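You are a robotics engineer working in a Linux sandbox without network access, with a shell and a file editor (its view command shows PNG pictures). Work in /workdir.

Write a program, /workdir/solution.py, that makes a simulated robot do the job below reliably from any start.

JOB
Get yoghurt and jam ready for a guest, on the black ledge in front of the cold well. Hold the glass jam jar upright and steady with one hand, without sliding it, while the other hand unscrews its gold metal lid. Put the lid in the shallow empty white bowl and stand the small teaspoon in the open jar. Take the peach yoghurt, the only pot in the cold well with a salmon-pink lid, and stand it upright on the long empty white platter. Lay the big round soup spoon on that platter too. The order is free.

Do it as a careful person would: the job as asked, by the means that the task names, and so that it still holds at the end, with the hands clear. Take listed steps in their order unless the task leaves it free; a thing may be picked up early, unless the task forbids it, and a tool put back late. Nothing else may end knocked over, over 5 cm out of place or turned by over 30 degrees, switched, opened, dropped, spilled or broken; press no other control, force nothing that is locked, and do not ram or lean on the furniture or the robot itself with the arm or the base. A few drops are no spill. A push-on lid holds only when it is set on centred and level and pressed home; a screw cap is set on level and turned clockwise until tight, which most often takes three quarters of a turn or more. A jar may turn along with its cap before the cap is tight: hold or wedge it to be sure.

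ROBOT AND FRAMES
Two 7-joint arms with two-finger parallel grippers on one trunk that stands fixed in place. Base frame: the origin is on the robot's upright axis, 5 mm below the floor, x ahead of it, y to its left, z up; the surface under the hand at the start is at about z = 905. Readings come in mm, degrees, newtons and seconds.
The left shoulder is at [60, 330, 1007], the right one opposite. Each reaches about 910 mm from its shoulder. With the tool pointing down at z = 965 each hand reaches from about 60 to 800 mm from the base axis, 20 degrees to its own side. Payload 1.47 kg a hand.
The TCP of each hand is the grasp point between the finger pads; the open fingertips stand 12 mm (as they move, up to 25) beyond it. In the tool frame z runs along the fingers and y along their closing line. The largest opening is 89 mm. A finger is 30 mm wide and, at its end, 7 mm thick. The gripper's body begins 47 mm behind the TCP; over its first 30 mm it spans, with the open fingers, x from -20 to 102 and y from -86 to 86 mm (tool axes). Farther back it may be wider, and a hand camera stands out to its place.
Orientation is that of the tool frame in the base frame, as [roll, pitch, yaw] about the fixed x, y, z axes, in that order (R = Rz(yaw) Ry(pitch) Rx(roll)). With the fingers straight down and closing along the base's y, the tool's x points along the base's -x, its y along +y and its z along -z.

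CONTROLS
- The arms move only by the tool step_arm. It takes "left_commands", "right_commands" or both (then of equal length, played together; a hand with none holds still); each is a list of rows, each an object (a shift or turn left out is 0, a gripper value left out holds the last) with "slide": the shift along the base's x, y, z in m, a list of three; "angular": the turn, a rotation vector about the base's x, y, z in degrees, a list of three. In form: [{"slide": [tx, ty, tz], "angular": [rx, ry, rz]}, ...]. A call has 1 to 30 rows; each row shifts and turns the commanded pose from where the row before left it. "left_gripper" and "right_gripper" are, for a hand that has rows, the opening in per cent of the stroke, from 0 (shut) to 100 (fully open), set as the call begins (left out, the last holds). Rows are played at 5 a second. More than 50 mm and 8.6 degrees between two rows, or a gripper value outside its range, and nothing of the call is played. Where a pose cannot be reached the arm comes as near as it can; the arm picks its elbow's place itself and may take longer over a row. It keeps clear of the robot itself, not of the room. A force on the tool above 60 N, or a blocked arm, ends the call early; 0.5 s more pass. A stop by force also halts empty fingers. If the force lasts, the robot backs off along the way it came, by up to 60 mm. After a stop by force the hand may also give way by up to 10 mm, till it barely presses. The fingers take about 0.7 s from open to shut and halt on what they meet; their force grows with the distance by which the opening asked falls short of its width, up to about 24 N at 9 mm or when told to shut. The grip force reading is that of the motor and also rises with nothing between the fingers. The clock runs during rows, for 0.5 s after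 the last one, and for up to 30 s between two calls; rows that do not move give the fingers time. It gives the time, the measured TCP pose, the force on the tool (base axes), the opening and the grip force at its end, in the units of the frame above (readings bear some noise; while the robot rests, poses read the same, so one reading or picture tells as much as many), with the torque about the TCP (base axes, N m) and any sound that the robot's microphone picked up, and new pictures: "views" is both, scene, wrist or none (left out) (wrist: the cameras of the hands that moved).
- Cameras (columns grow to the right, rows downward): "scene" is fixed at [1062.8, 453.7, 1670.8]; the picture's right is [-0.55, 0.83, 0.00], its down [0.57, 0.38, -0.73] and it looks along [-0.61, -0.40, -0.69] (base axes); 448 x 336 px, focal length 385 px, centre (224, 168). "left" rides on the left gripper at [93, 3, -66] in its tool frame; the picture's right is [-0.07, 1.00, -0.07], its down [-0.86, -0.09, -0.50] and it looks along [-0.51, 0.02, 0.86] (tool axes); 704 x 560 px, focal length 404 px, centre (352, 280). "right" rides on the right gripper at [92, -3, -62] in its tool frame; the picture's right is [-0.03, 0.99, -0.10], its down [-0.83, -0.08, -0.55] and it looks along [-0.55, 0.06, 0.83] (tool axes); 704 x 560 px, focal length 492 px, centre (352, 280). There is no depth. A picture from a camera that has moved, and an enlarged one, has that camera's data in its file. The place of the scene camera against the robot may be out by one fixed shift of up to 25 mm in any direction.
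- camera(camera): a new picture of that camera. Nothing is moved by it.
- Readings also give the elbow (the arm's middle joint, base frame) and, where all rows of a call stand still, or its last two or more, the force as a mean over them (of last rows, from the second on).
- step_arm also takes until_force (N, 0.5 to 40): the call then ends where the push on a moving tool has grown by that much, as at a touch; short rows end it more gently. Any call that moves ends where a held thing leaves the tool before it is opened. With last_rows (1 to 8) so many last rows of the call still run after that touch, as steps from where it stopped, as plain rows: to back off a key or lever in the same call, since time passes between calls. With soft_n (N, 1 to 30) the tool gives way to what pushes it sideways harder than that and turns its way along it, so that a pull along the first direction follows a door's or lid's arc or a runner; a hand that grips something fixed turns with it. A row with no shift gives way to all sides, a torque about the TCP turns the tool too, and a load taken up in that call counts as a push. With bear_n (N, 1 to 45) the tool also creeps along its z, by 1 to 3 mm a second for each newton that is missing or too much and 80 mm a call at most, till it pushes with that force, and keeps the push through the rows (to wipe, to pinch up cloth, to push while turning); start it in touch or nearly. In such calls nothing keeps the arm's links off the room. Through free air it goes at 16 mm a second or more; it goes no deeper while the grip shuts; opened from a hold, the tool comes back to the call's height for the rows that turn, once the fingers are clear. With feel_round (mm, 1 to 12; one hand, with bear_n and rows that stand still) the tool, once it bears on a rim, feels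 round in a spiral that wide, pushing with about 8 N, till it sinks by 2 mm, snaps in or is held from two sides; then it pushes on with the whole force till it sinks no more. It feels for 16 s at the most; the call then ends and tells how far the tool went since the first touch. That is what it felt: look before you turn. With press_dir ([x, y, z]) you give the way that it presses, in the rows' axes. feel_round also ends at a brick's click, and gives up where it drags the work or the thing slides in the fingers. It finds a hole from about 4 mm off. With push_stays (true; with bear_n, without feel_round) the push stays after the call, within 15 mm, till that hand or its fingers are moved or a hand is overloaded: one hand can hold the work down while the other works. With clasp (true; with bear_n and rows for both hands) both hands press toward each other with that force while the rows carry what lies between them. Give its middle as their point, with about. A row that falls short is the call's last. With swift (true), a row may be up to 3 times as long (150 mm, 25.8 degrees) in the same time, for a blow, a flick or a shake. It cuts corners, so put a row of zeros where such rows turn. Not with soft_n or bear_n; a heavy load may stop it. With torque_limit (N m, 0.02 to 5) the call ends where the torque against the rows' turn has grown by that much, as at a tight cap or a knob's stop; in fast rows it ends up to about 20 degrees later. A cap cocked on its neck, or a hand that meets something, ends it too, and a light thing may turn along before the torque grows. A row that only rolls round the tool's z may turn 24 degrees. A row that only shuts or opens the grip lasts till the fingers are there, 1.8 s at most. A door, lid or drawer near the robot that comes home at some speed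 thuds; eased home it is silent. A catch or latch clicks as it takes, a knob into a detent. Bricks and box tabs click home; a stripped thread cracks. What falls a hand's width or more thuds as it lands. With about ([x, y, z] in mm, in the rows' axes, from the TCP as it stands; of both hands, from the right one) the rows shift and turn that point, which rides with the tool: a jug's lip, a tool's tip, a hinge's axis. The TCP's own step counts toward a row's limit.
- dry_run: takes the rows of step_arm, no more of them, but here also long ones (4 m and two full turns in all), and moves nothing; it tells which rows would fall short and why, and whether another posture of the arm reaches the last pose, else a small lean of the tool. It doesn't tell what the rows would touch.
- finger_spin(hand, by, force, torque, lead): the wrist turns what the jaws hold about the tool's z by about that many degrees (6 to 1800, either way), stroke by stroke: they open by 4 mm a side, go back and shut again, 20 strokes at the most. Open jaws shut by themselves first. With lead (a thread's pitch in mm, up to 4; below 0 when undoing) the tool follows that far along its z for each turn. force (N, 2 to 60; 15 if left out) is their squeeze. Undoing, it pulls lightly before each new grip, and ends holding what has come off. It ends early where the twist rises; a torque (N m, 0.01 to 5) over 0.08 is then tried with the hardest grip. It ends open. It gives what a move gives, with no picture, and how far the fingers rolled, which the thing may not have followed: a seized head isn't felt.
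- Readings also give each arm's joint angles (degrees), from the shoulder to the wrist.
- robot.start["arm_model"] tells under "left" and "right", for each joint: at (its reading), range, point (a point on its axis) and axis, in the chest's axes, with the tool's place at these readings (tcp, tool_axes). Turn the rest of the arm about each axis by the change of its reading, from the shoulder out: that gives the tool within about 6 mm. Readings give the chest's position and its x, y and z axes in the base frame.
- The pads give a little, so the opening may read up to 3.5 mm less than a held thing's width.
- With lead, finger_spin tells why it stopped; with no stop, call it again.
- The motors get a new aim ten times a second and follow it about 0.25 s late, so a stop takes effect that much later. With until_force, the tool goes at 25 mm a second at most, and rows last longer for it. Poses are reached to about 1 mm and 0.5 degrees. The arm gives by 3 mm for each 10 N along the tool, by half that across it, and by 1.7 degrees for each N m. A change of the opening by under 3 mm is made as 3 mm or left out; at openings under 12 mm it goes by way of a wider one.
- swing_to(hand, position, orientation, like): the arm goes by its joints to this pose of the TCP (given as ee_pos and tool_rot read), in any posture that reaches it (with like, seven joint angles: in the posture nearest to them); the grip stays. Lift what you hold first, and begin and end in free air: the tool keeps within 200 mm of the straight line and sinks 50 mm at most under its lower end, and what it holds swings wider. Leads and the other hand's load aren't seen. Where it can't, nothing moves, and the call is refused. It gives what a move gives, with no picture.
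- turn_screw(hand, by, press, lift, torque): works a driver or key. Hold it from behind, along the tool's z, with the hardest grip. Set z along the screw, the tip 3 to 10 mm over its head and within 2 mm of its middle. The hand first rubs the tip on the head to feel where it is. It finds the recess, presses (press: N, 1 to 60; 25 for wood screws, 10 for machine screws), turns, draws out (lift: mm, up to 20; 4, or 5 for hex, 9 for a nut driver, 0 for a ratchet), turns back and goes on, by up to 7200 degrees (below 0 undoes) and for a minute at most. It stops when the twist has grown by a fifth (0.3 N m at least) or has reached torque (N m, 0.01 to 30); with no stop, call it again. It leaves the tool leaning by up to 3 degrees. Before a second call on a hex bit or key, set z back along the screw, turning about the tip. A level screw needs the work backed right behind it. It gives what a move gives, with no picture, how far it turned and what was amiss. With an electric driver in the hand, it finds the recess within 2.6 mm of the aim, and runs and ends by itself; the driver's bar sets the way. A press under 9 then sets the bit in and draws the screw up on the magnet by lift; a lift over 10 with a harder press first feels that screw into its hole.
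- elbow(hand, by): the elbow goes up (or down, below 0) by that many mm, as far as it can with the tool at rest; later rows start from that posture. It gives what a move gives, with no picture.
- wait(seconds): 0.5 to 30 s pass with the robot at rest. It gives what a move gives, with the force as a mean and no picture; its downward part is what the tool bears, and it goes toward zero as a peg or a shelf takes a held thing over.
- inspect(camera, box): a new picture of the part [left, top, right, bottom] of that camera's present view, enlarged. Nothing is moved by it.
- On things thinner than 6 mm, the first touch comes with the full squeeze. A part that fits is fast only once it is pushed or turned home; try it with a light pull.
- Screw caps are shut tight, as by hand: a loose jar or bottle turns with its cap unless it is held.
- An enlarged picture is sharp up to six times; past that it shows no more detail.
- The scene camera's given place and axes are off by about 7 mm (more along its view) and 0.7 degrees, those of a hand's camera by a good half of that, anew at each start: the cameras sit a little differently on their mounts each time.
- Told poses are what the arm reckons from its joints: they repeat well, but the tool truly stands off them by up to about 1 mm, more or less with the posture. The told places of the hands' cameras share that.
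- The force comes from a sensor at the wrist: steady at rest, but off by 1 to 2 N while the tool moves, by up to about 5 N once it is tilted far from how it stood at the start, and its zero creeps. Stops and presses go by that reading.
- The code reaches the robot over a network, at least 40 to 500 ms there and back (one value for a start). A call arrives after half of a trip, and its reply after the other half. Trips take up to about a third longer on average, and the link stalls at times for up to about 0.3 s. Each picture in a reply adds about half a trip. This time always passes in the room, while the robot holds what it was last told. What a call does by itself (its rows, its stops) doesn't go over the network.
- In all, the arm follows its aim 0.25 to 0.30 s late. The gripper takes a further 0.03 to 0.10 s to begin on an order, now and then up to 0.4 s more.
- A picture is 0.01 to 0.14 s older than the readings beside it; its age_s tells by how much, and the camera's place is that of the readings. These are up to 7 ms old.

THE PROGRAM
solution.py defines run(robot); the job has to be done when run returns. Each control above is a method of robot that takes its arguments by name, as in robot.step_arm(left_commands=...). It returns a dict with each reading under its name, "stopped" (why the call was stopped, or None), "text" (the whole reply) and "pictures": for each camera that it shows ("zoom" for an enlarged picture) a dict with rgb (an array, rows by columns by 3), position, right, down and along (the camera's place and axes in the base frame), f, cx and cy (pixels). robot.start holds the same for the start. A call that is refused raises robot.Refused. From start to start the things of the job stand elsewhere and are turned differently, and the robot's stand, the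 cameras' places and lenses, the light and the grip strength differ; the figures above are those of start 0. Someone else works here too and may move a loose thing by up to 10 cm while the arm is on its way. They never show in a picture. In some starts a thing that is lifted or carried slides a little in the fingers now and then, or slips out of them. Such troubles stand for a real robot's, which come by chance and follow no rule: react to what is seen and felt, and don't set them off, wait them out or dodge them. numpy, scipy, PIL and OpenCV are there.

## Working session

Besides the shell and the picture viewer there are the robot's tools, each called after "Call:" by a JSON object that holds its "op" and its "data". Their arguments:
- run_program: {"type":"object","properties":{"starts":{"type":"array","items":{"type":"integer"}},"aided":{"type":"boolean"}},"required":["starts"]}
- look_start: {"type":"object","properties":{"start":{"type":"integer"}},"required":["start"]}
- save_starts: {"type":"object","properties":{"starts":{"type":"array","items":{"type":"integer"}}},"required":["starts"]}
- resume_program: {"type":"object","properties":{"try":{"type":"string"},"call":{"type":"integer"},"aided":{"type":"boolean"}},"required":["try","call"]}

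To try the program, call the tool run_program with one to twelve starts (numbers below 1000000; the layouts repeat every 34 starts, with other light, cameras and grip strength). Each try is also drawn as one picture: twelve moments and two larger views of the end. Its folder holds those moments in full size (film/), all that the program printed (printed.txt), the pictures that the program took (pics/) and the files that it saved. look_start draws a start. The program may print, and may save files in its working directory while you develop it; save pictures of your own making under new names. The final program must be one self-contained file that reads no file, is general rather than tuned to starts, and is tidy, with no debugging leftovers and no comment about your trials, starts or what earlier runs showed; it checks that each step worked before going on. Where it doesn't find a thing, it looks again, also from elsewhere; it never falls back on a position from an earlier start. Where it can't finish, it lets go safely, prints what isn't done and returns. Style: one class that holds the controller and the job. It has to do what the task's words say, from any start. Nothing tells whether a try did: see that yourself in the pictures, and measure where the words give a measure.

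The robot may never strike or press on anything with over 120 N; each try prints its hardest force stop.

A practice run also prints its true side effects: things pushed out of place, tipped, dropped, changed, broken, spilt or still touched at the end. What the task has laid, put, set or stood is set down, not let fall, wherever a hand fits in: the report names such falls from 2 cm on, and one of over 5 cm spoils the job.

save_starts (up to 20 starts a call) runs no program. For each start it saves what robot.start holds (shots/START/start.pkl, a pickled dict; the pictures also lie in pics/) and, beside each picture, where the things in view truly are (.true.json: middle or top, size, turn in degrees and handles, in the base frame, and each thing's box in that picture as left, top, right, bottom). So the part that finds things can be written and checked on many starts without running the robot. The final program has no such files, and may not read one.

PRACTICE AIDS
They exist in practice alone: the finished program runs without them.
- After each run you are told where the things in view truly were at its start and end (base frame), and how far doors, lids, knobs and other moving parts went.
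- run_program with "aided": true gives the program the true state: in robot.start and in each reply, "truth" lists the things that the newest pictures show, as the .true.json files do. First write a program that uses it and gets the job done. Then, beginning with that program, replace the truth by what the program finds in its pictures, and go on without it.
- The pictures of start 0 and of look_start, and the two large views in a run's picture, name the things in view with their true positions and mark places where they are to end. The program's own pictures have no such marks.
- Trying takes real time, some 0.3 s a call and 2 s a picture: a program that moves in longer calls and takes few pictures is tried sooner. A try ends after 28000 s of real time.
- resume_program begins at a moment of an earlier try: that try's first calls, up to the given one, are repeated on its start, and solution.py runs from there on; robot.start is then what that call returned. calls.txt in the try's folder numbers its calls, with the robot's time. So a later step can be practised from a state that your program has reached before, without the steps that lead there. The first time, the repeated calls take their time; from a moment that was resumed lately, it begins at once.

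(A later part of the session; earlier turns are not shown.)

```bash
cd /workdir && for s in 227 228 219 229; do echo == $s; grep -nE "DIP|TROUBLE|SLIPPED|CONFIRM (jar|teaspoon)|FIND" runs/047_start$s/log.txt | cut -c1-220 | tail -40; done
```

```text
== 227
126:FIND soup spoon 3 [([344.0, 480.0, 902.0], 269, 0.84), ([423.0, 363.0, 900.0], 274, 0.4), ([393.0, 505.0, 899.0], 255, 0.37), ([344.0, 480.0, 904.0], 269, 0.87), ([422.0, 366.0, 905.0], 273, 0.4), ([392.0, 385.0, 906
456:CONFIRM teaspoon [ 1.  -0.6  0. ] -0.2 0.97 seen 1.0
467:CONFIRM teaspoon [ 0.3  0.  -0. ] -0.2 0.66 seen 0.34
481:CONFIRM jar [-0.8 -1.3 -0. ] -0.0 0.78 seen 1.0
493:CONFIRM jar [-0.7 -0.4 -0. ] 0.0 0.77 seen 0.95
503:CONFIRM jar [ 0.4 -0.6  0. ] 0.0 0.77 seen 0.7
505:DIP 80 True [  3.7 -12.6   0. ] [ 0.4 -0.6  0. ]
512:CONFIRM jar [-0.5 -1.5 -0. ] 0.0 0.79 seen 0.66
514:DIP 55 True [  3.7 -12.6   0. ] [-0.  -2.1  0. ]
520:CONFIRM jar [-0.1 -0.8 -0. ] -0.0 0.72 seen 0.69
522:DIP 30 True [  3.7 -12.6   0. ] [-0.1 -2.9  0. ]
525:CONFIRM jar [ 0.2 -0.  -0. ] 0.0 0.66 seen 0.55
542:CONFIRM jar [ 0.2  0.2 -0. ] 0.0 0.34 seen 0.52
543:TROUBLE the jar isn't where it was
563:FIND jar 3 [([379.0, 181.0, 896.0], 0, 0.71), ([480.0, 332.0, 901.0], 0, 0.44), ([363.0, 156.0, 900.0], 0, 0.41)]
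592:CONFIRM teaspoon [-0.7 -0.   0. ] -0.0 0.89 seen 0.86
608:CONFIRM teaspoon [-0.9  0.4  0. ] -0.0 0.95 seen 1.0
619:CONFIRM teaspoon [ 0.5 -0.6 -0. ] -0.3 0.48 seen 0.33
620:TROUBLE the teaspoon isn't where it was
645:FIND teaspoon 3 [([449.0, -20.0, 899.0], 135, 0.94), ([474.0, -45.0, 899.0], 119, 0.46), ([616.0, -49.0, 896.0], 262, 0.37), ([447.0, -21.0, 902.0], 135, 0.92), ([474.0, -47.0, 903.0], 120, 0.44), ([622.0, -152.0, 90
656:CONFIRM teaspoon [-0.4  0.5 -0. ] 0.0 0.94 seen 1.0
667:CONFIRM teaspoon [-0.4 -0.  -0. ] -0.2 0.6 seen 0.35
677:CONFIRM jar [ 1.1 -1.2 -0. ] -0.0 0.65 seen 0.9
692:CONFIRM jar [ 0.9 -1.1  0. ] 0.0 0.77 seen 1.0
702:CONFIRM jar [-0.2 -0.5  0. ] -0.0 0.69 seen 0.7
704:DIP 80 True [-5.6 10.2  0. ] [-0.2 -0.5  0. ]
710:CONFIRM jar [ 0.9 -0.6  0. ] -0.0 0.71 seen 0.62
712:DIP 55 True [-5.6 10.2  0. ] [ 0.7 -1.1  0. ]
718:CONFIRM jar [ 0.2 -0.2  0. ] 0.0 0.75 seen 0.68
720:DIP 30 True [-5.6 10.2  0. ] [ 0.9 -1.3  0. ]
723:CONFIRM jar [-0.  -0.1  0. ] 0.0 0.75 seen 0.66
738:CONFIRM jar [-1.2  1.3  0. ] 0.0 0.68 seen 0.48
765:FIND teaspoon 3 [([419.0, 351.0, 905.0], 269, 0.53), ([471.0, 286.0, 902.0], 172, 0.42), ([407.0, 329.0, 899.0], 81, 0.38), ([419.0, 351.0, 908.0], 269, 0.52), ([471.0, 286.0, 906.0], 172, 0.41), ([514.0, 290.0, 907.
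782:FIND jar 3 [([380.0, 182.0, 898.0], 0, 0.78), ([397.0, 203.0, 899.0], 0, 0.4), ([499.0, 334.0, 904.0], 0, 0.37)]
784:FIND teaspoon 3 [([419.0, 351.0, 905.0], 269, 0.54), ([407.0, 330.0, 899.0], 83, 0.39), ([471.0, 287.0, 901.0], 172, 0.38), ([413.0, 352.0, 907.0], 276, 0.51), ([471.0, 287.0, 906.0], 172, 0.4), ([515.0, 290.0, 907.0
806:FIND bowl 3 [([545.0, -266.0, 898.0], 0, 0.99), ([443.0, -335.0, 898.0], 0, 0.41), ([369.0, -342.0, 899.0], 0, 0.33)]
808:FIND lid 3 [([607.0, -121.0, 991.0], 0, 0.39), ([614.0, -261.0, 991.0], 0, 0.32), ([545.0, -266.0, 904.0], 0, 0.97), ([506.0, -285.0, 904.0], 0, 0.33), ([619.0, -438.0, 902.0], 0, 0.22)]
828:FIND platter 3 [([485.0, 447.0, 900.0], 93, 0.96), ([554.0, 526.0, 900.0], 3, 0.45), ([581.0, 527.0, 900.0], 4, 0.42)]
830:FIND soup spoon 3 [([470.0, 481.0, 899.0], 273, 0.75), ([416.0, 362.0, 902.0], 279, 0.42), ([423.0, 493.0, 896.0], 77, 0.34), ([469.0, 481.0, 902.0], 274, 0.74), ([422.0, 366.0, 906.0], 273, 0.44), ([478.0, 595.0, 90
833:FIND pot 3 [([490.0, 354.0, 904.0], 0, 0.94)]
== 228
620:DIP 80 True [  1.9 -12.2   0. ] [ 0.1 -1.4  0. ]
627:CONFIRM jar [ 1.1 -2.3 -0. ] -0.0 0.66 seen 0.63
629:DIP 55 True [  1.9 -12.2   0. ] [ 1.2 -3.7  0. ]
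636:CONFIRM jar [ 0.7 -4.  -0. ] 0.0 0.68 seen 0.63
638:DIP 30 True [  1.9 -12.2   0. ] [ 1.9 -7.7  0. ]
639:TROUBLE the teaspoon missed the jar's mouth
646:TROUBLE strayed right
668:FIND jar 3 [([435.0, -132.0, 898.0], 0, 0.81), ([560.0, 3.0, 900.0], 0, 0.35), ([542.0, -42.0, 900.0], 0, 0.34)]
696:CONFIRM teaspoon [-1.9  0.2 -0. ] -0.6 0.93 seen 0.76
704:CONFIRM teaspoon [-1.8  0.1 -0. ] -0.1 0.96 seen 0.7
715:CONFIRM teaspoon [ 2.1  0.1 -0. ] 0.3 0.86 seen 0.58
726:CONFIRM jar [-0.5 -0.3  0. ] -0.0 0.76 seen 1.0
736:TROUBLE the teaspoon didn't get to the jar
737:SLIPPED teaspoon [442.  -9. 951.]
760:FIND bowl 3 [([390.0, -427.0, 900.0], 0, 1.0), ([453.0, -545.0, 901.0], 0, 0.37), ([547.0, -301.0, 901.0], 0, 0.31)]
762:FIND lid 3 [([536.0, -583.0, 993.0], 0, 0.31), ([485.0, -595.0, 993.0], 0, 0.31), ([387.0, -460.0, 991.0], 0, 0.22), ([392.0, -427.0, 903.0], 0, 0.97), ([325.0, -431.0, 904.0], 0, 0.26), ([337.0, -456.0, 905.0], 0, 0
782:FIND platter 3 [([505.0, 333.0, 901.0], 82, 0.9), ([586.0, 325.0, 901.0], 88, 0.56), ([584.0, 402.0, 901.0], 173, 0.46)]
784:FIND soup spoon 3 [([496.0, 371.0, 904.0], 66, 0.78), ([525.0, 484.0, 903.0], 181, 0.4), ([451.0, 420.0, 902.0], 81, 0.4), ([496.0, 371.0, 906.0], 67, 0.74), ([429.0, 269.0, 907.0], 262, 0.44), ([444.0, 419.0, 907.0]
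789:FIND pot 3 [([493.0, 242.0, 905.0], 0, 0.94)]
812:FIND teaspoon 3 [([440.0, 10.0, 901.0], 44, 0.93), ([412.0, -10.0, 901.0], 56, 0.43), ([296.0, -32.0, 900.0], 276, 0.41), ([440.0, 10.0, 902.0], 44, 0.93), ([495.0, 170.0, 907.0], 343, 0.45), ([554.0, 160.0, 911.0], 
825:CONFIRM teaspoon [-0.3 -0.9 -0. ] -0.0 0.96 seen 1.0
836:CONFIRM teaspoon [-0.2 -0.2 -0. ] -0.5 0.57 seen 0.39
846:CONFIRM jar [ 0.8 -0.6 -0. ] 0.0 0.7 seen 0.85
858:CONFIRM jar [-0.4  0.1 -0. ] -0.0 0.66 seen 0.97
868:CONFIRM jar [-0.9 -0.5  0. ] 0.0 0.65 seen 0.72
870:DIP 80 True [-8.7 -9.8  0. ] [-0.9 -0.5  0. ]
876:CONFIRM jar [ 0.2 -0.2  0. ] -0.0 0.7 seen 0.61
878:DIP 55 True [-8.7 -9.8  0. ] [-0.7 -0.7  0. ]
884:CONFIRM jar [-0.1  0.2  0. ] 0.0 0.73 seen 0.67
886:DIP 30 True [-8.7 -9.8  0. ] [-0.8 -0.5  0. ]
889:CONFIRM jar [-0.2 -0.1  0. ] -0.0 0.72 seen 0.68
904:CONFIRM jar [-1.2 -1.8  0. ] 0.0 0.77 seen 0.42
931:FIND teaspoon 3 [([290.0, -281.0, 899.0], 280, 0.47), ([298.0, 26.0, 899.0], 74, 0.39), ([294.0, -76.0, 899.0], 75, 0.34), ([293.0, -277.0, 904.0], 278, 0.45), ([294.0, -60.0, 905.0], 258, 0.38), ([299.0, 24.0, 901.0
959:FIND jar 3 [([435.0, -132.0, 899.0], 0, 0.78), ([561.0, 46.0, 901.0], 0, 0.5), ([560.0, 11.0, 900.0], 0, 0.42)]
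961:FIND teaspoon 3 [([291.0, -309.0, 897.0], 275, 0.46), ([289.0, -280.0, 897.0], 79, 0.39), ([293.0, -178.0, 899.0], 278, 0.33), ([286.0, -269.0, 904.0], 262, 0.48), ([294.0, -306.0, 905.0], 280, 0.39), ([298.0, -42.0,
980:FIND bowl 3 [([390.0, -427.0, 899.0], 0, 1.0), ([453.0, -546.0, 901.0], 0, 0.35), ([546.0, -307.0, 900.0], 0, 0.3)]
982:FIND lid 3 [([485.0, -596.0, 993.0], 0, 0.29), ([534.0, -582.0, 992.0], 0, 0.28), ([386.0, -461.0, 990.0], 0, 0.23), ([392.0, -427.0, 904.0], 0, 0.98), ([328.0, -440.0, 904.0], 0, 0.25), ([451.0, -591.0, 903.0], 0, 0
1002:FIND platter 3 [([505.0, 333.0, 901.0], 82, 0.9), ([587.0, 325.0, 901.0], 88, 0.56), ([584.0, 402.0, 900.0], 173, 0.49)]
1004:FIND soup spoon 3 [([496.0, 371.0, 904.0], 66, 0.8), ([429.0, 266.0, 902.0], 262, 0.42), ([450.0, 419.0, 902.0], 82, 0.38), ([497.0, 371.0, 905.0], 67, 0.75), ([428.0, 269.0, 907.0], 262, 0.43), ([449.0, 405.0, 907.
1007:FIND pot 3 [([493.0, 242.0, 905.0], 0, 0.94)]
== 219
70:FIND lid 11 [([438.0, -217.0, 990.0], 0, 0.95), ([574.0, 333.0, 990.0], 0, 0.45), ([596.0, 241.0, 993.0], 0, 0.39), ([380.0, -67.0, 901.0], 0, 0.42), ([465.0, 715.0, 902.0], 0, 0.36), ([416.0, -260.0, 898.0], 0, 0.32)
73:FIND platter 11 [([532.0, 92.0, 897.0], 93, 0.77), ([535.0, 61.0, 897.0], 93, 0.41), ([603.0, 172.0, 898.0], 4, 0.38)]
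75:FIND bowl 11 [([429.0, -467.0, 898.0], 0, 1.0), ([458.0, -658.0, 898.0], 0, 0.51), ([556.0, 661.0, 899.0], 0, 0.29)]
85:FIND pot 11 [([782.0, -270.0, 768.0], 0, 0.75)]
87:FIND soup spoon 11 [([378.0, -2.0, 898.0], 270, 0.93), ([580.0, -354.0, 896.0], 258, 0.48), ([463.0, 13.0, 900.0], 280, 0.36), ([378.0, -3.0, 898.0], 270, 0.92), ([580.0, -362.0, 899.0], 255, 0.53), ([462.0, 165.0, 90
89:FIND teaspoon 11 [([577.0, -369.0, 897.0], 250, 0.9), ([576.0, -369.0, 900.0], 251, 0.82), ([449.0, 182.0, 907.0], 88, 0.44)]
326:CONFIRM teaspoon [-0.8 -0.4  0. ] -0.0 0.94 seen 1.0
337:CONFIRM teaspoon [ 0.5  0.1 -0. ] -0.2 0.62 seen 0.41
351:CONFIRM jar [ 1.4 -1.5  0. ] -0.0 0.77 seen 1.0
363:CONFIRM jar [-0.1 -0.2  0. ] -0.0 0.77 seen 0.98
373:CONFIRM jar [-0.1  0.3  0. ] -0.0 0.6 seen 0.68
375:DIP 80 True [ 4.3 12.   0. ] [-0.1  0.3  0. ]
381:CONFIRM jar [ 0.2 -0.3 -0. ] -0.0 0.72 seen 0.65
383:DIP 55 True [ 4.3 12.   0. ] [ 0.  -0.1 -0. ]
389:CONFIRM jar [-0.1 -0.2  0. ] -0.0 0.77 seen 0.69
391:DIP 30 True [ 4.3 12.   0. ] [-0.1 -0.3  0. ]
394:CONFIRM jar [ 0.6 -1.3 -0. ] 0.0 0.77 seen 0.7
409:CONFIRM jar [-0.5  2.4 -0. ] -0.0 0.79 seen 0.38
444:FIND teaspoon 3 [([346.0, -356.0, 898.0], 281, 0.41), ([543.0, -75.0, 902.0], 355, 0.38), ([584.0, -66.0, 901.0], 348, 0.36), ([521.0, -67.0, 906.0], 173, 0.42), ([346.0, -353.0, 903.0], 280, 0.41), ([615.0, -172.0, 
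462:FIND jar 3 [([438.0, -222.0, 896.0], 0, 0.74), ([450.0, -403.0, 898.0], 0, 0.46), ([602.0, -301.0, 898.0], 0, 0.28)]
464:FIND teaspoon 3 [([574.0, -67.0, 900.0], 351, 0.4), ([544.0, -73.0, 900.0], 357, 0.39), ([345.0, -362.0, 893.0], 282, 0.35), ([572.0, -70.0, 905.0], 350, 0.41), ([521.0, -66.0, 905.0], 173, 0.38), ([546.0, -73.0, 905
481:FIND bowl 3 [([430.0, -467.0, 900.0], 0, 1.0), ([537.0, -582.0, 897.0], 0, 0.33)]
483:FIND lid 3 [([370.0, -535.0, 991.0], 0, 0.3), ([395.0, -465.0, 990.0], 0, 0.26), ([353.0, -472.0, 991.0], 0, 0.23), ([434.0, -466.0, 907.0], 0, 0.97), ([572.0, -642.0, 902.0], 0, 0.27)]
504:FIND platter 3 [([533.0, 93.0, 900.0], 93, 0.79), ([534.0, 60.0, 900.0], 93, 0.47), ([603.0, 169.0, 900.0], 2, 0.46)]
506:FIND soup spoon 3 [([517.0, 122.0, 903.0], 273, 0.68), ([462.0, 11.0, 902.0], 281, 0.36), ([520.0, 266.0, 900.0], 16, 0.31), ([518.0, 125.0, 904.0], 274, 0.65), ([447.0, 167.0, 905.0], 80, 0.39), ([463.0, 13.0, 906.0
509:FIND pot 3 [([538.0, 1.0, 904.0], 0, 0.9)]
== 229
334:CONFIRM teaspoon [ 0.1 -0.  -0. ] 0.2 0.5 seen 0.37
335:TROUBLE the teaspoon isn't where it was
353:FIND teaspoon 3 [([371.0, -235.0, 899.0], 94, 0.92), ([371.0, -270.0, 899.0], 105, 0.44), ([450.0, -62.0, 904.0], 277, 0.38), ([372.0, -235.0, 900.0], 94, 0.92), ([511.0, -123.0, 907.0], 176, 0.43), ([449.0, -65.0, 9
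361:CONFIRM teaspoon [0.  0.8 0. ] -0.1 0.96 seen 1.0
372:CONFIRM teaspoon [ 0.5  0.2 -0. ] -0.8 0.59 seen 0.35
385:CONFIRM jar [-0.4  0.3  0. ] -0.0 0.78 seen 1.0
400:CONFIRM jar [-0.4  0.8  0. ] 0.0 0.82 seen 0.92
411:CONFIRM jar [ 1.   2.1 -0. ] -0.0 0.75 seen 0.75
413:DIP 80 True [ 4.1 13.   0. ] [ 1.   2.1 -0. ]
420:CONFIRM jar [-0.   1.9  0. ] 0.0 0.43 seen 0.66
421:TROUBLE the jar isn't where it was
441:FIND jar 3 [([490.0, -265.0, 901.0], 0, 0.77), ([528.0, -369.0, 901.0], 0, 0.34), ([555.0, -412.0, 901.0], 0, 0.34)]
451:TROUBLE there is no place to put the teaspoon down
452:TROUBLE there is no place to put the teaspoon down
453:TROUBLE there is no place to put the teaspoon down
478:FIND bowl 3 [([518.0, -450.0, 899.0], 0, 0.98), ([439.0, -588.0, 901.0], 0, 0.41), ([574.0, -547.0, 899.0], 0, 0.3)]
480:FIND lid 3 [([498.0, -468.0, 991.0], 0, 0.29), ([472.0, -440.0, 994.0], 0, 0.27), ([624.0, -327.0, 994.0], 0, 0.23), ([519.0, -449.0, 904.0], 0, 0.97), ([477.0, -462.0, 905.0], 0, 0.28), ([459.0, -275.0, 903.0], 0, 0
502:FIND platter 3 [([536.0, 26.0, 900.0], 88, 0.92), ([613.0, 97.0, 900.0], 178, 0.49), ([465.0, 103.0, 900.0], 178, 0.43)]
504:FIND soup spoon 3 [([528.0, 67.0, 899.0], 271, 0.63), ([619.0, -60.0, 900.0], 254, 0.38), ([463.0, 108.0, 903.0], 80, 0.36), ([523.0, 60.0, 905.0], 267, 0.69), ([464.0, 106.0, 907.0], 80, 0.39), ([540.0, 176.0, 907.0
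507:FIND pot 3 [([533.0, -68.0, 905.0], 0, 0.93)]
531:FIND teaspoon 3 [([551.0, -128.0, 905.0], 6, 0.43), ([508.0, -124.0, 904.0], 173, 0.35), ([612.0, -130.0, 900.0], 9, 0.35), ([509.0, -129.0, 908.0], 169, 0.43), ([550.0, -131.0, 909.0], 6, 0.42), ([616.0, -133.0, 907
584:FIND teaspoon 9 [([461.0, 118.0, 905.0], 83, 0.42), ([612.0, -66.0, 904.0], 263, 0.41), ([456.0, 92.0, 901.0], 80, 0.37), ([616.0, -69.0, 908.0], 258, 0.47), ([461.0, 121.0, 908.0], 83, 0.46), ([552.0, -132.0, 907.0]
585:TROUBLE the teaspoon is not to be seen
603:FIND teaspoon 3 [([551.0, -128.0, 905.0], 6, 0.42), ([509.0, -124.0, 903.0], 173, 0.37), ([611.0, -130.0, 900.0], 10, 0.34), ([550.0, -131.0, 909.0], 6, 0.42), ([510.0, -129.0, 908.0], 169, 0.42), ([608.0, -133.0, 90
654:FIND teaspoon 9 [([459.0, 100.0, 900.0], 83, 0.46), ([458.0, 76.0, 901.0], 82, 0.42), ([452.0, 42.0, 901.0], 77, 0.4), ([469.0, 120.0, 909.0], 91, 0.52), ([615.0, -69.0, 907.0], 258, 0.43), ([550.0, -131.0, 907.0], 8
655:TROUBLE the teaspoon is not to be seen
673:FIND teaspoon 3 [([551.0, -128.0, 905.0], 6, 0.42), ([509.0, -124.0, 907.0], 172, 0.41), ([612.0, -130.0, 900.0], 9, 0.4), ([551.0, -131.0, 909.0], 6, 0.45), ([509.0, -129.0, 908.0], 169, 0.44), ([607.0, -134.0, 907.
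732:FIND teaspoon 9 [([627.0, -19.0, 903.0], 278, 0.48), ([626.0, 13.0, 900.0], 73, 0.48), ([459.0, 101.0, 901.0], 83, 0.4), ([627.0, -2.0, 907.0], 75, 0.51), ([617.0, -72.0, 907.0], 255, 0.46), ([469.0, 120.0, 908.0], 9
733:TROUBLE the teaspoon is not to be seen
751:FIND teaspoon 3 [([551.0, -125.0, 907.0], 3, 0.42), ([509.0, -124.0, 904.0], 173, 0.37), ([612.0, -128.0, 900.0], 9, 0.35), ([550.0, -131.0, 909.0], 6, 0.44), ([510.0, -129.0, 908.0], 169, 0.43), ([614.0, -133.0, 907
802:FIND teaspoon 9 [([459.0, 103.0, 900.0], 82, 0.47), ([453.0, 60.0, 900.0], 77, 0.39), ([452.0, 36.0, 900.0], 77, 0.38), ([548.0, -120.0, 908.0], 354, 0.47), ([469.0, 119.0, 909.0], 91, 0.47), ([615.0, -70.0, 908.0], 
803:TROUBLE the teaspoon is not to be seen
821:FIND teaspoon 3 [([550.0, -128.0, 904.0], 6, 0.43), ([509.0, -124.0, 904.0], 172, 0.36), ([614.0, -128.0, 900.0], 9, 0.35), ([550.0, -131.0, 908.0], 6, 0.44), ([510.0, -129.0, 907.0], 169, 0.43), ([606.0, -132.0, 906
869:FIND teaspoon 9 [([620.0, 117.0, 898.0], 98, 0.47), ([460.0, 102.0, 903.0], 83, 0.4), ([617.0, -70.0, 908.0], 260, 0.47), ([461.0, 121.0, 908.0], 82, 0.43), ([449.0, -64.0, 908.0], 280, 0.43)]
870:TROUBLE the teaspoon is not to be seen
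887:FIND bowl 3 [([518.0, -450.0, 899.0], 0, 0.99), ([383.0, -588.0, 901.0], 0, 0.41), ([440.0, -587.0, 901.0], 0, 0.35)]
889:FIND lid 3 [([498.0, -467.0, 990.0], 0, 0.29), ([472.0, -440.0, 994.0], 0, 0.26), ([624.0, -327.0, 994.0], 0, 0.24), ([519.0, -449.0, 905.0], 0, 0.98), ([477.0, -462.0, 905.0], 0, 0.28), ([459.0, -282.0, 902.0], 0, 0
910:FIND platter 3 [([536.0, 26.0, 900.0], 88, 0.93), ([614.0, 96.0, 900.0], 178, 0.48), ([463.0, 103.0, 900.0], 178, 0.43)]
912:FIND soup spoon 3 [([528.0, 67.0, 898.0], 271, 0.67), ([619.0, -60.0, 900.0], 255, 0.38), ([626.0, 102.0, 902.0], 102, 0.35), ([522.0, 61.0, 905.0], 268, 0.73), ([463.0, 106.0, 908.0], 79, 0.39), ([541.0, 175.0, 907.
915:FIND pot 3 [([533.0, -68.0, 905.0], 0, 0.93)]
```

```bash
cd /workdir && sed -n 1,472p src/d_job.py
```

```text
    def view(self, hand, picture):
        """A hand's picture, its camera corrected and the robot's own parts masked out."""
        view = make_view(picture, hand)
        view["pose"] = corrected(view["told"], self.mount_error[hand])
        position, rot = self.pose(hand)
        balls = self.tool_balls(hand)
        balls = balls[balls[:, 2] > -70]
        view = hide_balls(view, position + balls[:, :3] @ rot.T, balls[:, 3] + 5)
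        other = OTHER[hand]
        centres, radii = arm_balls(self.arms[other], self.joints(other), self.tool_balls(other))
        return hide_balls(view, centres[0], radii + 5)

    def unhidden(self, views, name, z):
        """The views without the parts in which the jar or the bowl may hide a thing that stands at height z."""
        if name not in ("jar", "lid") and "jar" in self.room:
            body = self.places["jar"].foot + np.outer([25, 55, 85], UP)
            views = [hide_balls(view, body, [38] * len(body)) for view in views]
        if name in SPOONS and "bowl" in self.room and z < self.table + 10:
            wall = self.places["bowl"].foot + ellipse(0, 60, 60, 38, 30)[0]
            views = [hide_balls(view, wall, [20] * len(wall)) for view in views]
        return views

    def snapshot(self, hand):
        self.state = self.robot.wait(seconds=0.5)
        return self.view(hand, self.robot.camera(camera=hand)["pictures"][hand])

    def look(self, hand, point, distance, heading, lean):
        """A list with the view of a point from about that direction; empty if the arm can't get there."""
        for aside, (more_lean, farther) in product((0, -50 * SIDE[hand]), ((0, 0), (12, 0), (24, -30), (30, 100))):
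            pose = self.view_pose(hand, point, distance + farther, heading + aside, lean + more_lean)
            wrist = backed(pose, 250)[0]
            if (wrist[0] > 130 and self.stretch(hand, wrist) > 100 and self.hand_gap([pose], STROKE) > 30
                    and self.travel(hand, self.posture(hand, [pose])[0])):
                return [self.snapshot(hand)]
        return []

    def look_around(self, point):
        """Views of a point by a free hand, from three directions."""
        hand = OTHER[self.held.hand] if self.held else self.hands_for(point, point)[0]
        if not self.held:
            self.park(OTHER[hand])
        heading = self.bearing(hand, point)
        views = (view for aside, lean in ((-40, 50), (0, 10), (40, 50), (70 * SIDE[hand], 5), (-70 * SIDE[hand], 5))
                 for view in self.look(hand, point, 350, heading + aside, lean))
        return list(islice(views, 3))

    def sweep(self, spread=0.0):
        """Views of the whole ledge and of the well, their directions varied by about the spread."""
        stops = {"left": [(450, 90, -10, 22), (740, 170, -30, 45), (450, 310, -25, 30), (450, 520, 30, 22)],
                 "right": [(450, -110, 10, 22), (740, -200, 30, 45), (740, -340, -15, 35), (450, -330, 25, 30),
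                           (450, -540, -30, 22)]}
        hands, views = [hand for hand in SIDE if not self.holds(hand)], []
        self.park(hands[-1])
        for hand in hands:
            for x, y, *direction in stops[hand]:
                point = np.array([x, y, self.table - 80 * (x > 700)])
                views += self.look(hand, point, 400, *(direction + spread * self.random.normal(size=2)))
            self.park(hand)
        return views

    # ------------------------------------------------------------------------ where things are

    def survey(self):
        views = [self.snapshot(hand) for hand in SIDE] + self.sweep()
        self.mount_error, self.table = calibrate(views, self.table)
        for view in views:
            view["pose"] = corrected(view["told"], self.mount_error[view["hand"]])
        log("CAL", self.table, self.mount_error)
        self.find_counter(views)
        for name in ("lid", "platter", "bowl", "pot", "soup spoon", "teaspoon"):
            self.find(name, views)

    def find_counter(self, views):
        """Find where the stone, which is dark in all views, ends: at the ledge's front and rear and beside the well."""
        grid = plane((200, -600), (1000, 600), self.table, 2)
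        light = np.fmax.reduce([sample(view, "light", grid) for view in views])
        slopes = np.nan_to_num(np.dstack(np.gradient(np.clip(light / np.nanpercentile(light, 15), 1.2, 1.6))))
        heading, rear = best_line(slopes, grid, np.arange(-15, 15, 0.25), 480, 720)
        front = -best_line(slopes, grid, [heading + 180], 260 - rear, 320 - rear)[1]
        behind = grid @ toward(heading) > rear
        well_end = best_line(slopes[behind], grid[behind], [heading + 90], -560, -200)[1]
        ahead, left = toward(heading)[:2], toward(heading + 90)[:2]
        self.room = {
            "ledge": Block(ahead * (front + rear) / 2, heading, ((rear - front) / 2, 2000), 0, self.table),
            "counter": Block(ahead * (rear + 400) + left * (well_end - 800), heading, (400, 800), 0, self.table + 20),
            "well": Block(ahead * (rear + 400), heading, (400, 2000), 0, self.table - 45)}
        log("COUNTER", heading, front, rear, well_end)

    def candidates(self, name, views, near):
        """The places at which the views may show a thing."""
        places, aslant = [], name in SPOONS and name in self.fallen
        for level in LEVELS[name] + (16, 28) * aslant:
            ground, count = ("well", 12) if level < 0 else ("ledge", 3)
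            corners = ((550, -600), (1100, 600)) if level < 0 else ((200, -720), (720, 720))
            if near is not None:
                corners = near[:2] - 180, near[:2] + 180
            clear = self.unhidden(views, name, self.table + level)
            places += search(clear, SHAPES[name], self.table + level, *corners, self.room[ground], count)
        if name == "pot":
            places = self.sort_out_pots(places, self.unhidden(views, name, self.table))
        if name in SPOONS:
            places = [best_tilt(self.unhidden(views, name, place.foot[2]), place, aslant) for place in places]
        if name in SPOONS and SPOONS[name] in self.room:
            places = [place for place in places if overlap(place, self.places[SPOONS[name]]) < 0.3]
        if self.may_be_in_jar(name):
            leans = [Place(shape, self.places["jar"].foot, yaw, 1.0, 0.0)
                     for shape in STANDING for yaw in range(0, 360, 4)]
            places.append(refine(views, max(leans, key=lambda place: fit_score(views, place))))
        return places

    def find(self, name, views, near=None):
        """Search the views for a thing, everywhere or near a point, and note it. Tells whether it was found."""
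        def appeal(place):
            expected = near is not None and np.linalg.norm(place.foot - near) < (90 if name in self.fallen else 10)
            return place.score + (0.04 if stands(place) else 0.1 * expected)

        places = self.candidates(name, views, near) if views else []
        log("FIND", name, len(views), [(p.foot.round().tolist(), round(p.yaw), round(p.score, 2)) for p in places])
        places = [place for place in places if appeal(place) > LEAST_SCORE[name]]
        if places:
            self.note(name, max(places, key=appeal))
        return bool(places)

    def sort_out_pots(self, places, views):
        """Give a list with the one pot whose lid is salmon pink, if there is one; the others become obstacles."""
        pots, hues = [], []
        for place in sorted(places, key=lambda place: place.score):
            clear = [view for view in views if fit_score([view], place) > LEAST_SCORE["pot"]]
            if not clear:
                continue
            pot = refine(clear, place)
            log("POTS", pot.foot.round(), round(pot.score, 2), [round(lid_hue(view, pot)) for view in clear])
            if pot.foot[2] < self.table - 50:
                self.forget_pots_at(pot.foot, 15)
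                self.room[f"pot at {pot.foot}"] = Block(pot.foot[:2], 0, 35.5, 35.5, pot.foot[2] + 66, 0.15)
            if pot.score > 0.6:
                pots.append(pot)
                hues.append(np.median([lid_hue(view, pot) for view in clear]))
        hue = min(hues, key=lambda hue: abs(hue - SALMON), default=180)
        if not abs(hue - SALMON) < 15 or sum(abs(other - hue) < 8 for other in hues) > 1:
            return []
        pink = pots[hues.index(hue)]
        self.forget_pots_at(pink.foot, 66)
        return [pink]

    def forget_pots_at(self, point, within):
        self.room = {name: block for name, block in self.room.items()
                     if not (name.startswith("pot at") and np.linalg.norm(block.xy - point[:2]) < within)}

    def note(self, name, place):
        long, wide, corner, height = (84, 84, 42, 138) if stands(place) else BULK[name]
        self.places[name] = place
        self.room[name] = Block(place.foot[:2], place.yaw, (long / 2, wide / 2), corner, place.foot[2] + height)
        self.lost.discard(name)
        log("NOTE", name, place.foot.round(1), round(place.yaw, 1), round(place.scale, 3), round(place.score, 2))
        if name == "lid" and self.jar_is_shut():
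            self.note("jar", place._replace(shape=SHAPES["jar"], foot=at(place.foot, self.table)))

    def jar_is_shut(self):
        return "lid" in self.room and self.places["lid"].foot[2] > self.table + 70

    def may_be_in_jar(self, name):
        """Whether this is the teaspoon and it has been stood in the open jar or has fallen."""
        if name != "teaspoon" or name not in self.places or "jar" not in self.room or self.jar_is_shut():
            return False
        return name in self.fallen or stands(self.places[name])

    def confirm(self, name, view):
        """Check, as far as a view shows it, that a thing is in its place, and make that place more exact."""
        old = self.places[name]
        view = self.unhidden([view], name, old.foot[2])[0]
        new, seen = refine([view], old), share_seen(view, old)
        log("CONFIRM", name, (new.foot - old.foot).round(1), round(new.yaw - old.yaw, 1), round(fit_along([view], new).mean() / (seen + 1e-6), 2), "seen", round(seen, 2))
        if np.linalg.norm(new.foot - old.foot) > 7:
            new = old
        if fit_along([view], new).mean() > seen * (0.38 if old.shape.brighter else 0.8 * LEAST_SCORE[name]):
            if seen > 0.6:
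                self.note(name, new)
        elif seen > 0.3 and name not in self.hard_to_see:
            self.lost.add(name)
            raise RuntimeError(f"the {name} isn't where it was")

    def locate(self, name):
        """If a thing is lost, look for it around its last place, and then everywhere."""
        if name not in self.lost:
            return
        old = self.places.get(name)
        if old and self.find(name, self.look_around(laid_out(old)[0].mean(0)), old.foot):
            if np.linalg.norm(self.places[name].foot - old.foot) < 3:
                self.hard_to_see.add(name)
        elif not self.find(name, self.sweep(spread=12)):
            raise RuntimeError(f"the {name} is not to be seen")

    def is_served(self, name):
        home = HOME[name]
        if name not in self.room or name in self.fallen or {name, home} & self.lost:
            return False
        if home == "jar":
            return stands(self.places[name])
        return plan_distance(self.room[home], laid_out(self.places[name])[0]).max() < -5

    # ------------------------------------------------------------------------ taking things

    def hands_for(self, source, goal):
        """The hands, first the one that is better placed to take a thing from here to there."""
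        return sorted(SIDE, key=lambda hand: max(1.3 * self.stretch(hand, source), self.stretch(hand, goal)))

    def best_grasp(self, hand, grasps):
        """Of grasps (pose, worth), the one that suits the arm best, with the posture in which it hovers over it."""
        best, choice = -np.inf, None
        grasps = [(pose, worth + self.whim()) for pose, worth in grasps]
        for pose, worth in sorted(grasps, key=lambda grasp: -grasp[1])[:60]:
            hover = backed(pose, 100)
            if worth + 30 > best and self.hand_gap([hover], STROKE) > 3:
                joints, merit = self.posture(hand, [hover, pose, (at(pose[0], self.table + 110), pose[1])])
                if merit + worth > best:
                    best, choice = merit + worth, (pose, joints)
        return choice

    def approach(self, name, grasps, opening):
        """Hover over the best of a hand's grasps and look again. Gives the hand and that grasp, if any."""
        old = self.places[name]
        hands = self.hands_for(old.foot, self.places[HOME[name]].foot)
        for hand in sorted(hands, key=lambda hand: self.dead_ends.count((name, hand)) // 2):
            self.park(OTHER[hand])
            choice = self.best_grasp(hand, grasps(hand))
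            if choice and self.travel(hand, choice[1]):
                break
        else:
            return None, None
        position, rot = choice[0]
        log("GRASP", name, hand, position.round(1), round(heading_of(rot[:, 0])), round(np.degrees(np.arcsin(rot[2, 0]))), (rot.T @ (old.foot + BULK[name][3] * UP - position)).round())
        self.grip(hand, STROKE)
        self.confirm(name, self.snapshot(hand))
        self.grip(hand, opening)
        new = self.places[name]
        twist = turn((new.yaw - old.yaw) * UP * bool(new.shape.period))
        return hand, (new.foot + twist @ (position - old.foot), twist @ rot)

    def reach_in(self, hand, name, pose):
        """Advance gently along the fingers to the pose."""
        position, rot = pose
        self.ways_out.append((hand, self.command[hand]))
        back = (position - self.command[hand][0]) @ rot[:, 2]
        self.move(hand, [backed(pose, 0.8 * back), pose], step=5, settle=1, until_force=4)
        if np.linalg.norm(self.pose(hand)[0] - position) > 4:
            self.lost.add(name)
            raise RuntimeError(f"the {hand} hand met something on its way to the {name}")

    def feel_down(self, hand, name, pose, lowest, highest):
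        """Sink until something bears the hand or its load; that is due between two heights over the pose."""
        position, rot = pose
        self.ways_out.append((hand, self.command[hand]))
        self.move(hand, [(at(position, self.command[hand][0][2]), rot)])
        for height, step in ((22, 5), (5, 2.5), (lowest, 1)):
            stop = position + height * UP
            if self.command[hand][0][2] > stop[2] and not self.move(hand, [(stop, rot)], step=step, until_force=3):
                break
        log("FELT", name, round(self.pose(hand)[0][2] - position[2], 1))
        if self.pose(hand)[0][2] > position[2] + highest:
            self.lost.add(name)
            raise RuntimeError(f"the {hand} hand met something on its way to the {name}")

    def close_on(self, hand, name, widest=STROKE):
        """Shut the fingers, and check by their opening that they hold this thing and nothing else."""
        if self.grip(hand, 0) > widest or not self.grips(hand, name):
            self.lost.add(name)
            raise RuntimeError(f"the {hand} hand got no clean hold of the {name}")

    def take_up(self, hand, name):
        """From now on the thing rides with the hand."""
        place, (position, rot) = self.places[name], self.pose(hand)
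        foot, axes, balls = rot.T @ (place.foot - position), rot.T @ axes_of(place), load_balls(name)
        foot[1] = 0  # the fingers centre what they take
        balls[:, :3] = foot + balls[:, :3] @ axes.T
        self.held = Held(name, hand, foot, axes, balls)
        self.ways_out.pop()
        del self.room[name]

    def dishes_under(self, point):
        return [dish for dish in ("platter", "bowl")
                if dish in self.room and plan_distance(self.room[dish], point) < -10]

    def take_flat(self, name, spots, width, space=5):
        """Take a low thing, the fingertips on what it lies on, and draw it so far clear of the dishes.

        Spots are (mm along the thing, heading to it, worth). A thin handle is held best by fingers that lean
        toward its end. Tells whether a hand had a way to any of the spots.
        """
        place, opening, grasps = self.places[name], width + 14, []
        for (along, heading, worth), lean, aside in product(spots, (0, -12, 12, -28, 28), (0, -4, 4)):
            rot, spot = aim(place.yaw + heading, lean), place.foot + along * place.scale * axes_of(place)[:, 0]
            pose = spot - rot @ [-lean / 3, aside, fingertip(opening)] + (15 - abs(lean) / 3) * abs(rot[2, 0]) * UP, rot
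            gap = self.hand_gap([pose], opening, (name, "ledge", *self.dishes_under(spot)))
            on_rim = sum(max(plan_distance(self.room[dish], spot) + 35, 0) for dish in self.dishes_under(spot))
            if width == HANDLE:
                worth += 400 * min(-rot[:, 2] @ toward(place.yaw), 0.2)
            if gap > -2 and plan_distance(self.room["ledge"], spot) < -5:
                grasps.append((pose, worth + 8 * min(gap, 5) - 1.5 * abs(lean) - 4 * abs(aside) - 4 * on_rim))
        hand, pose = self.approach(name, lambda hand: grasps, opening)
        if hand is None:
            return False
        self.feel_down(hand, name, pose, -12 if place.foot[2] < self.table + 13 else self.whim() / 6 - 2, 10)
        self.shift(hand, max(fingertip(width) - fingertip(opening), 0.3) * UP)
        self.confirm(name, self.snapshot(hand))
        self.close_on(hand, name, width + 6)
        self.take_up(hand, name)
        if place.foot[2] < self.table + 6 and not self.dishes_under(place.foot):
            dishes = [self.room[dish] for dish in ("platter", "bowl", "jar") if dish in self.room]
            self.shift(hand, way_clear(laid_out(self.held_place())[0], dishes, space) + 2 * UP, step=4)
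        return True

    def take_spoon(self, name, spots):
        """Take a spoon by its handle. If that lies too close to something, draw the spoon out by its scoop."""
        if self.take_flat(name, spots, HANDLE):
            return
        long, wide = BULK[name][:2]
        if self.take_flat(name, [(long / 2 - 23, heading, 0) for heading in (0, 180)], wide, space=32):
            self.set_down(self.command[self.held.hand], wide + 14, "ledge")
        raise RuntimeError(f"no hand had a way to the handle of the {name}")

    def check_hold(self):
        """If the held thing is gone from the fingers, count it as fallen and lost. Tells whether it is held."""
        if self.held and not self.grips(self.held.hand, self.held.name):
            name, place = self.held.name, self.held_place()
            print(f"the {name} slipped out of the {self.held.hand} hand")
            log("SLIPPED", name, place.foot.round())
            self.places[name] = place._replace(foot=at(place.foot, self.table))
            self.held = None
            self.lost.add(name)
            self.fallen.add(name)
        return self.held is not None

    def back_out(self):
        """Withdraw the hands that have reached in; one that carries nothing lets go first."""
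        while self.ways_out:
            hand, pose = self.ways_out.pop()
            if not self.holds(hand) and self.state[hand + "_grasp_force"] > 5:
                self.grip(hand, self.opening(hand) + 18)
            self.move(hand, [pose], step=10)

    # ------------------------------------------------------------------------ carrying and setting down

    def held_place(self):
        name, (position, rot) = self.held.name, self.pose(self.held.hand)
        return self.places[name]._replace(shape=SHAPES[name], foot=position + rot @ self.held.foot,
                                          yaw=heading_of(rot @ self.held.axes[:, 0]))

    def pose_for(self, foot, axes):
        """The tool pose that gives the held thing this foot and these axes."""
        rot = axes @ self.held.axes.T
        return foot - rot @ self.held.foot, rot

    def carry_way(self, goal, yaw):
        """A short, low way along the ledge to just over the goal; the hand turns by yaw while it points down most."""
        (p0, r0), (p1, r1) = self.command[self.held.hand], goal
        shares, balls = np.linspace(0, 1, 20), self.tool_balls(self.held.hand)
        tilt, radii = turn_between(r0, turn(-yaw * UP) @ r1), balls[:, 3] + 22
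        split = (abs(yaw) + 0.1) / (abs(yaw) + np.linalg.norm(tilt) + 0.2)
        spans = ([0, split], [split, 1]) if r0[2, 2] < r1[2, 2] else ([1 - split, 1], [0, 1 - split])
        turned, tipped = (np.interp(shares, span, [0, 1]) for span in spans)
        rots = turn(np.outer(turned, yaw * UP)) @ turn(np.outer(tipped, tilt)) @ r0
        bend = np.outer(4 * shares * (1 - shares), toward(heading_of(p1 - p0) + 90))
        ways = []
        for bulge in (0, -60, 60, -120, 120):
            points = (p0 + np.outer(shares, p1 - p0) + bulge * bend) * [1, 1, 0]
            length = 50 + np.linalg.norm(np.diff(points, axis=0), axis=1).sum()
            centres = points[:, None] + balls[:, :3] @ rots.transpose(0, 2, 1)
            z = np.max([self.table + radii - centres[..., 2],
                        *(rise_over(block, centres, radii) for block in self.room.values())], axis=(0, 2))
            z[[0, -1]] = np.maximum(z[[0, -1]], [p0[2], p1[2]])
            z = ndimage.maximum_filter1d(np.minimum(np.maximum.accumulate(z), np.maximum.accumulate(z[::-1])[::-1]), 3)
            brink = np.interp(plan_distance(self.room["ledge"], points + rots @ self.held.foot), [-110, -20], [0, 250])
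            ways.append((length * np.mean(z - self.table + brink), points + np.outer(z, UP)))
        return list(zip(min(ways, key=lambda way: way[0])[1], rots))

    def carry(self, goals, opening, onto):
        """Carry the held thing over the best of the goals (pose, worth) and give that; None if none is in reach."""
        hand, name = self.held.hand, self.held.name
        trips = []
        for goal, worth in goals:
            yaw = wrap(heading_of(goal[1][:, 1]) - heading_of(self.command[hand][1][:, 1]))
            if self.hand_gap([goal, backed(goal, 80)], opening, ("ledge", onto)) > 8:
                trips += [(worth - abs(angle) / 12 + self.whim(), goal, angle)
                          for angle in (yaw, yaw - np.copysign(360, yaw)) if abs(angle) < 290]
        options = []
        for worth, goal, yaw in sorted(trips, key=lambda trip: -trip[0])[:80]:
            if sum(option[0] > worth + 20 for option in options) < 3:
                way = self.carry_way(goal, yaw)
                stops = [self.command[hand], *way[:-1:3], way[-1], goal, backed(goal, 80)]
                joints, comfort = (rows[0] for rows in self.track(hand, self.joints(hand), stops))
                if comfort > 0:
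                    options.append((worth + min(comfort, 25) - self.oddness(hand, joints, goal), goal, way))
        for _, goal, way in sorted(options, key=lambda option: -option[0])[:8]:
            if self.in_reach(hand, [*way, goal, backed(goal, 80)]):
                log("CARRY", name, hand, len(options), goal[0].round(), round(heading_of(goal[1][:, 0])), "top", round(max(p[2] for p, r in way) - self.table))
                for leg, step in ((way[:1], 7), (way[1:], 28)):
                    if not (self.move(hand, leg, step=step, angle=7, settle=1) and self.check_hold()):
                        raise RuntimeError(f"the {name} didn't get to the {onto}")
                return goal
        return None

    def set_down(self, pose, opening, onto, watcher=None):
        """Lower the held thing until it rests, let go, back away and look at it. The watcher keeps the goal in view."""
        hand, name = self.held.hand, self.held.name
        if watcher:
            self.confirm(onto, self.snapshot(watcher))
        self.feel_down(hand, onto, pose, *((1, 25) if onto == "jar" else (-12, 45 if name in SPOONS else 25)))
        if watcher:
            self.confirm(onto, self.snapshot(watcher))
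        if not self.check_hold():
            raise RuntimeError(f"the {name} wasn't set down")
        place = self.held_place()
        if onto == "jar":
            place = Place(STANDING[0], self.places["jar"].foot, place.yaw + 180, 1.0, 0.0)
        self.grip(hand, opening)
        self.held = None
        self.fallen.discard(name)
        self.hard_to_see.discard(name)
        self.note(name, place)
        self.ways_out[-1] = hand, backed(self.command[hand], 80)
        self.back_out()
        if stands(place):
            self.lost.add(name)
        else:
            self.confirm(name, self.snapshot(hand))

    def put_aside(self):
        """Set the held thing down on a free part of the ledge, where either hand can take it anew."""
        name = self.held.name
        spots = plane((300, -500), (620, 500), self.table, 30).reshape(-1, 3)
        spots = spots[plan_distance(self.room["ledge"], spots) < -20 - BULK[name][0] / 2]
        space = np.min([plan_distance(block, spots) for block in self.room.values() if block.top > self.table + 5], 0)
        far = np.max([self.stretch(hand, spots) for hand in SIDE], 0)
        worth = 0.5 * np.minimum(space, 30 + BULK[name][0]) - np.maximum(far - 540, 0) ** 2 / 400
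        if self.jar_is_shut():
            worth += np.minimum(plan_distance(self.room["jar"], spots), 240)
        worth[space < BULK[name][0] / 2 + 15] = -np.inf
        goals = [(self.pose_for(spots[k], turn(yaw * UP)), worth[k])
                 for k in np.argsort(-worth)[:8] for yaw in range(0, 360, 45) if np.isfinite(worth[k])]
        opening = min(self.opening(self.held.hand) + 20, STROKE)
        self.park(OTHER[self.held.hand])
        pose = self.carry(goals, opening, "ledge")
        if pose is None:
            raise RuntimeError(f"there is no place to put the {name} down")
        self.set_down(pose, opening, "ledge")

    def let_go(self):
        """Lower what is still held, wherever that is, until it rests, and leave it there."""
        if self.check_hold():
            hand, name = self.held.hand, self.held.name
            self.shift(hand, (self.table - 130 - self.pose(hand)[0][2]) * UP, step=5, until_force=3)
            self.places[name] = self.held_place()
            self.held = None
            self.lost.add(name)
            self.grip(hand, self.opening(hand) + 20)
            self.move(hand, [backed(self.command[hand], 100)], step=10)

    def deliver(self, poses, wider, watcher=None):
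        """Bring the held thing home at one of these tool poses, or else put it aside."""
        hand, home = self.held.hand, HOME[self.held.name]
        opening = min(self.opening(hand) + wider, STROKE)
        if watcher is None:
            self.park(OTHER[hand])
        pose = self.carry([(pose, 0) for pose in poses], opening, home)
        if pose is None:
            self.dead_ends += [(self.held.name, hand)] * (2 if self.stretch(hand, self.places[home].foot) > 600 else 1)
            return self.put_aside()
        if home == "jar":
            self.dip(pose, watcher)
        self.set_down(pose, opening, home, watcher or hand)
```

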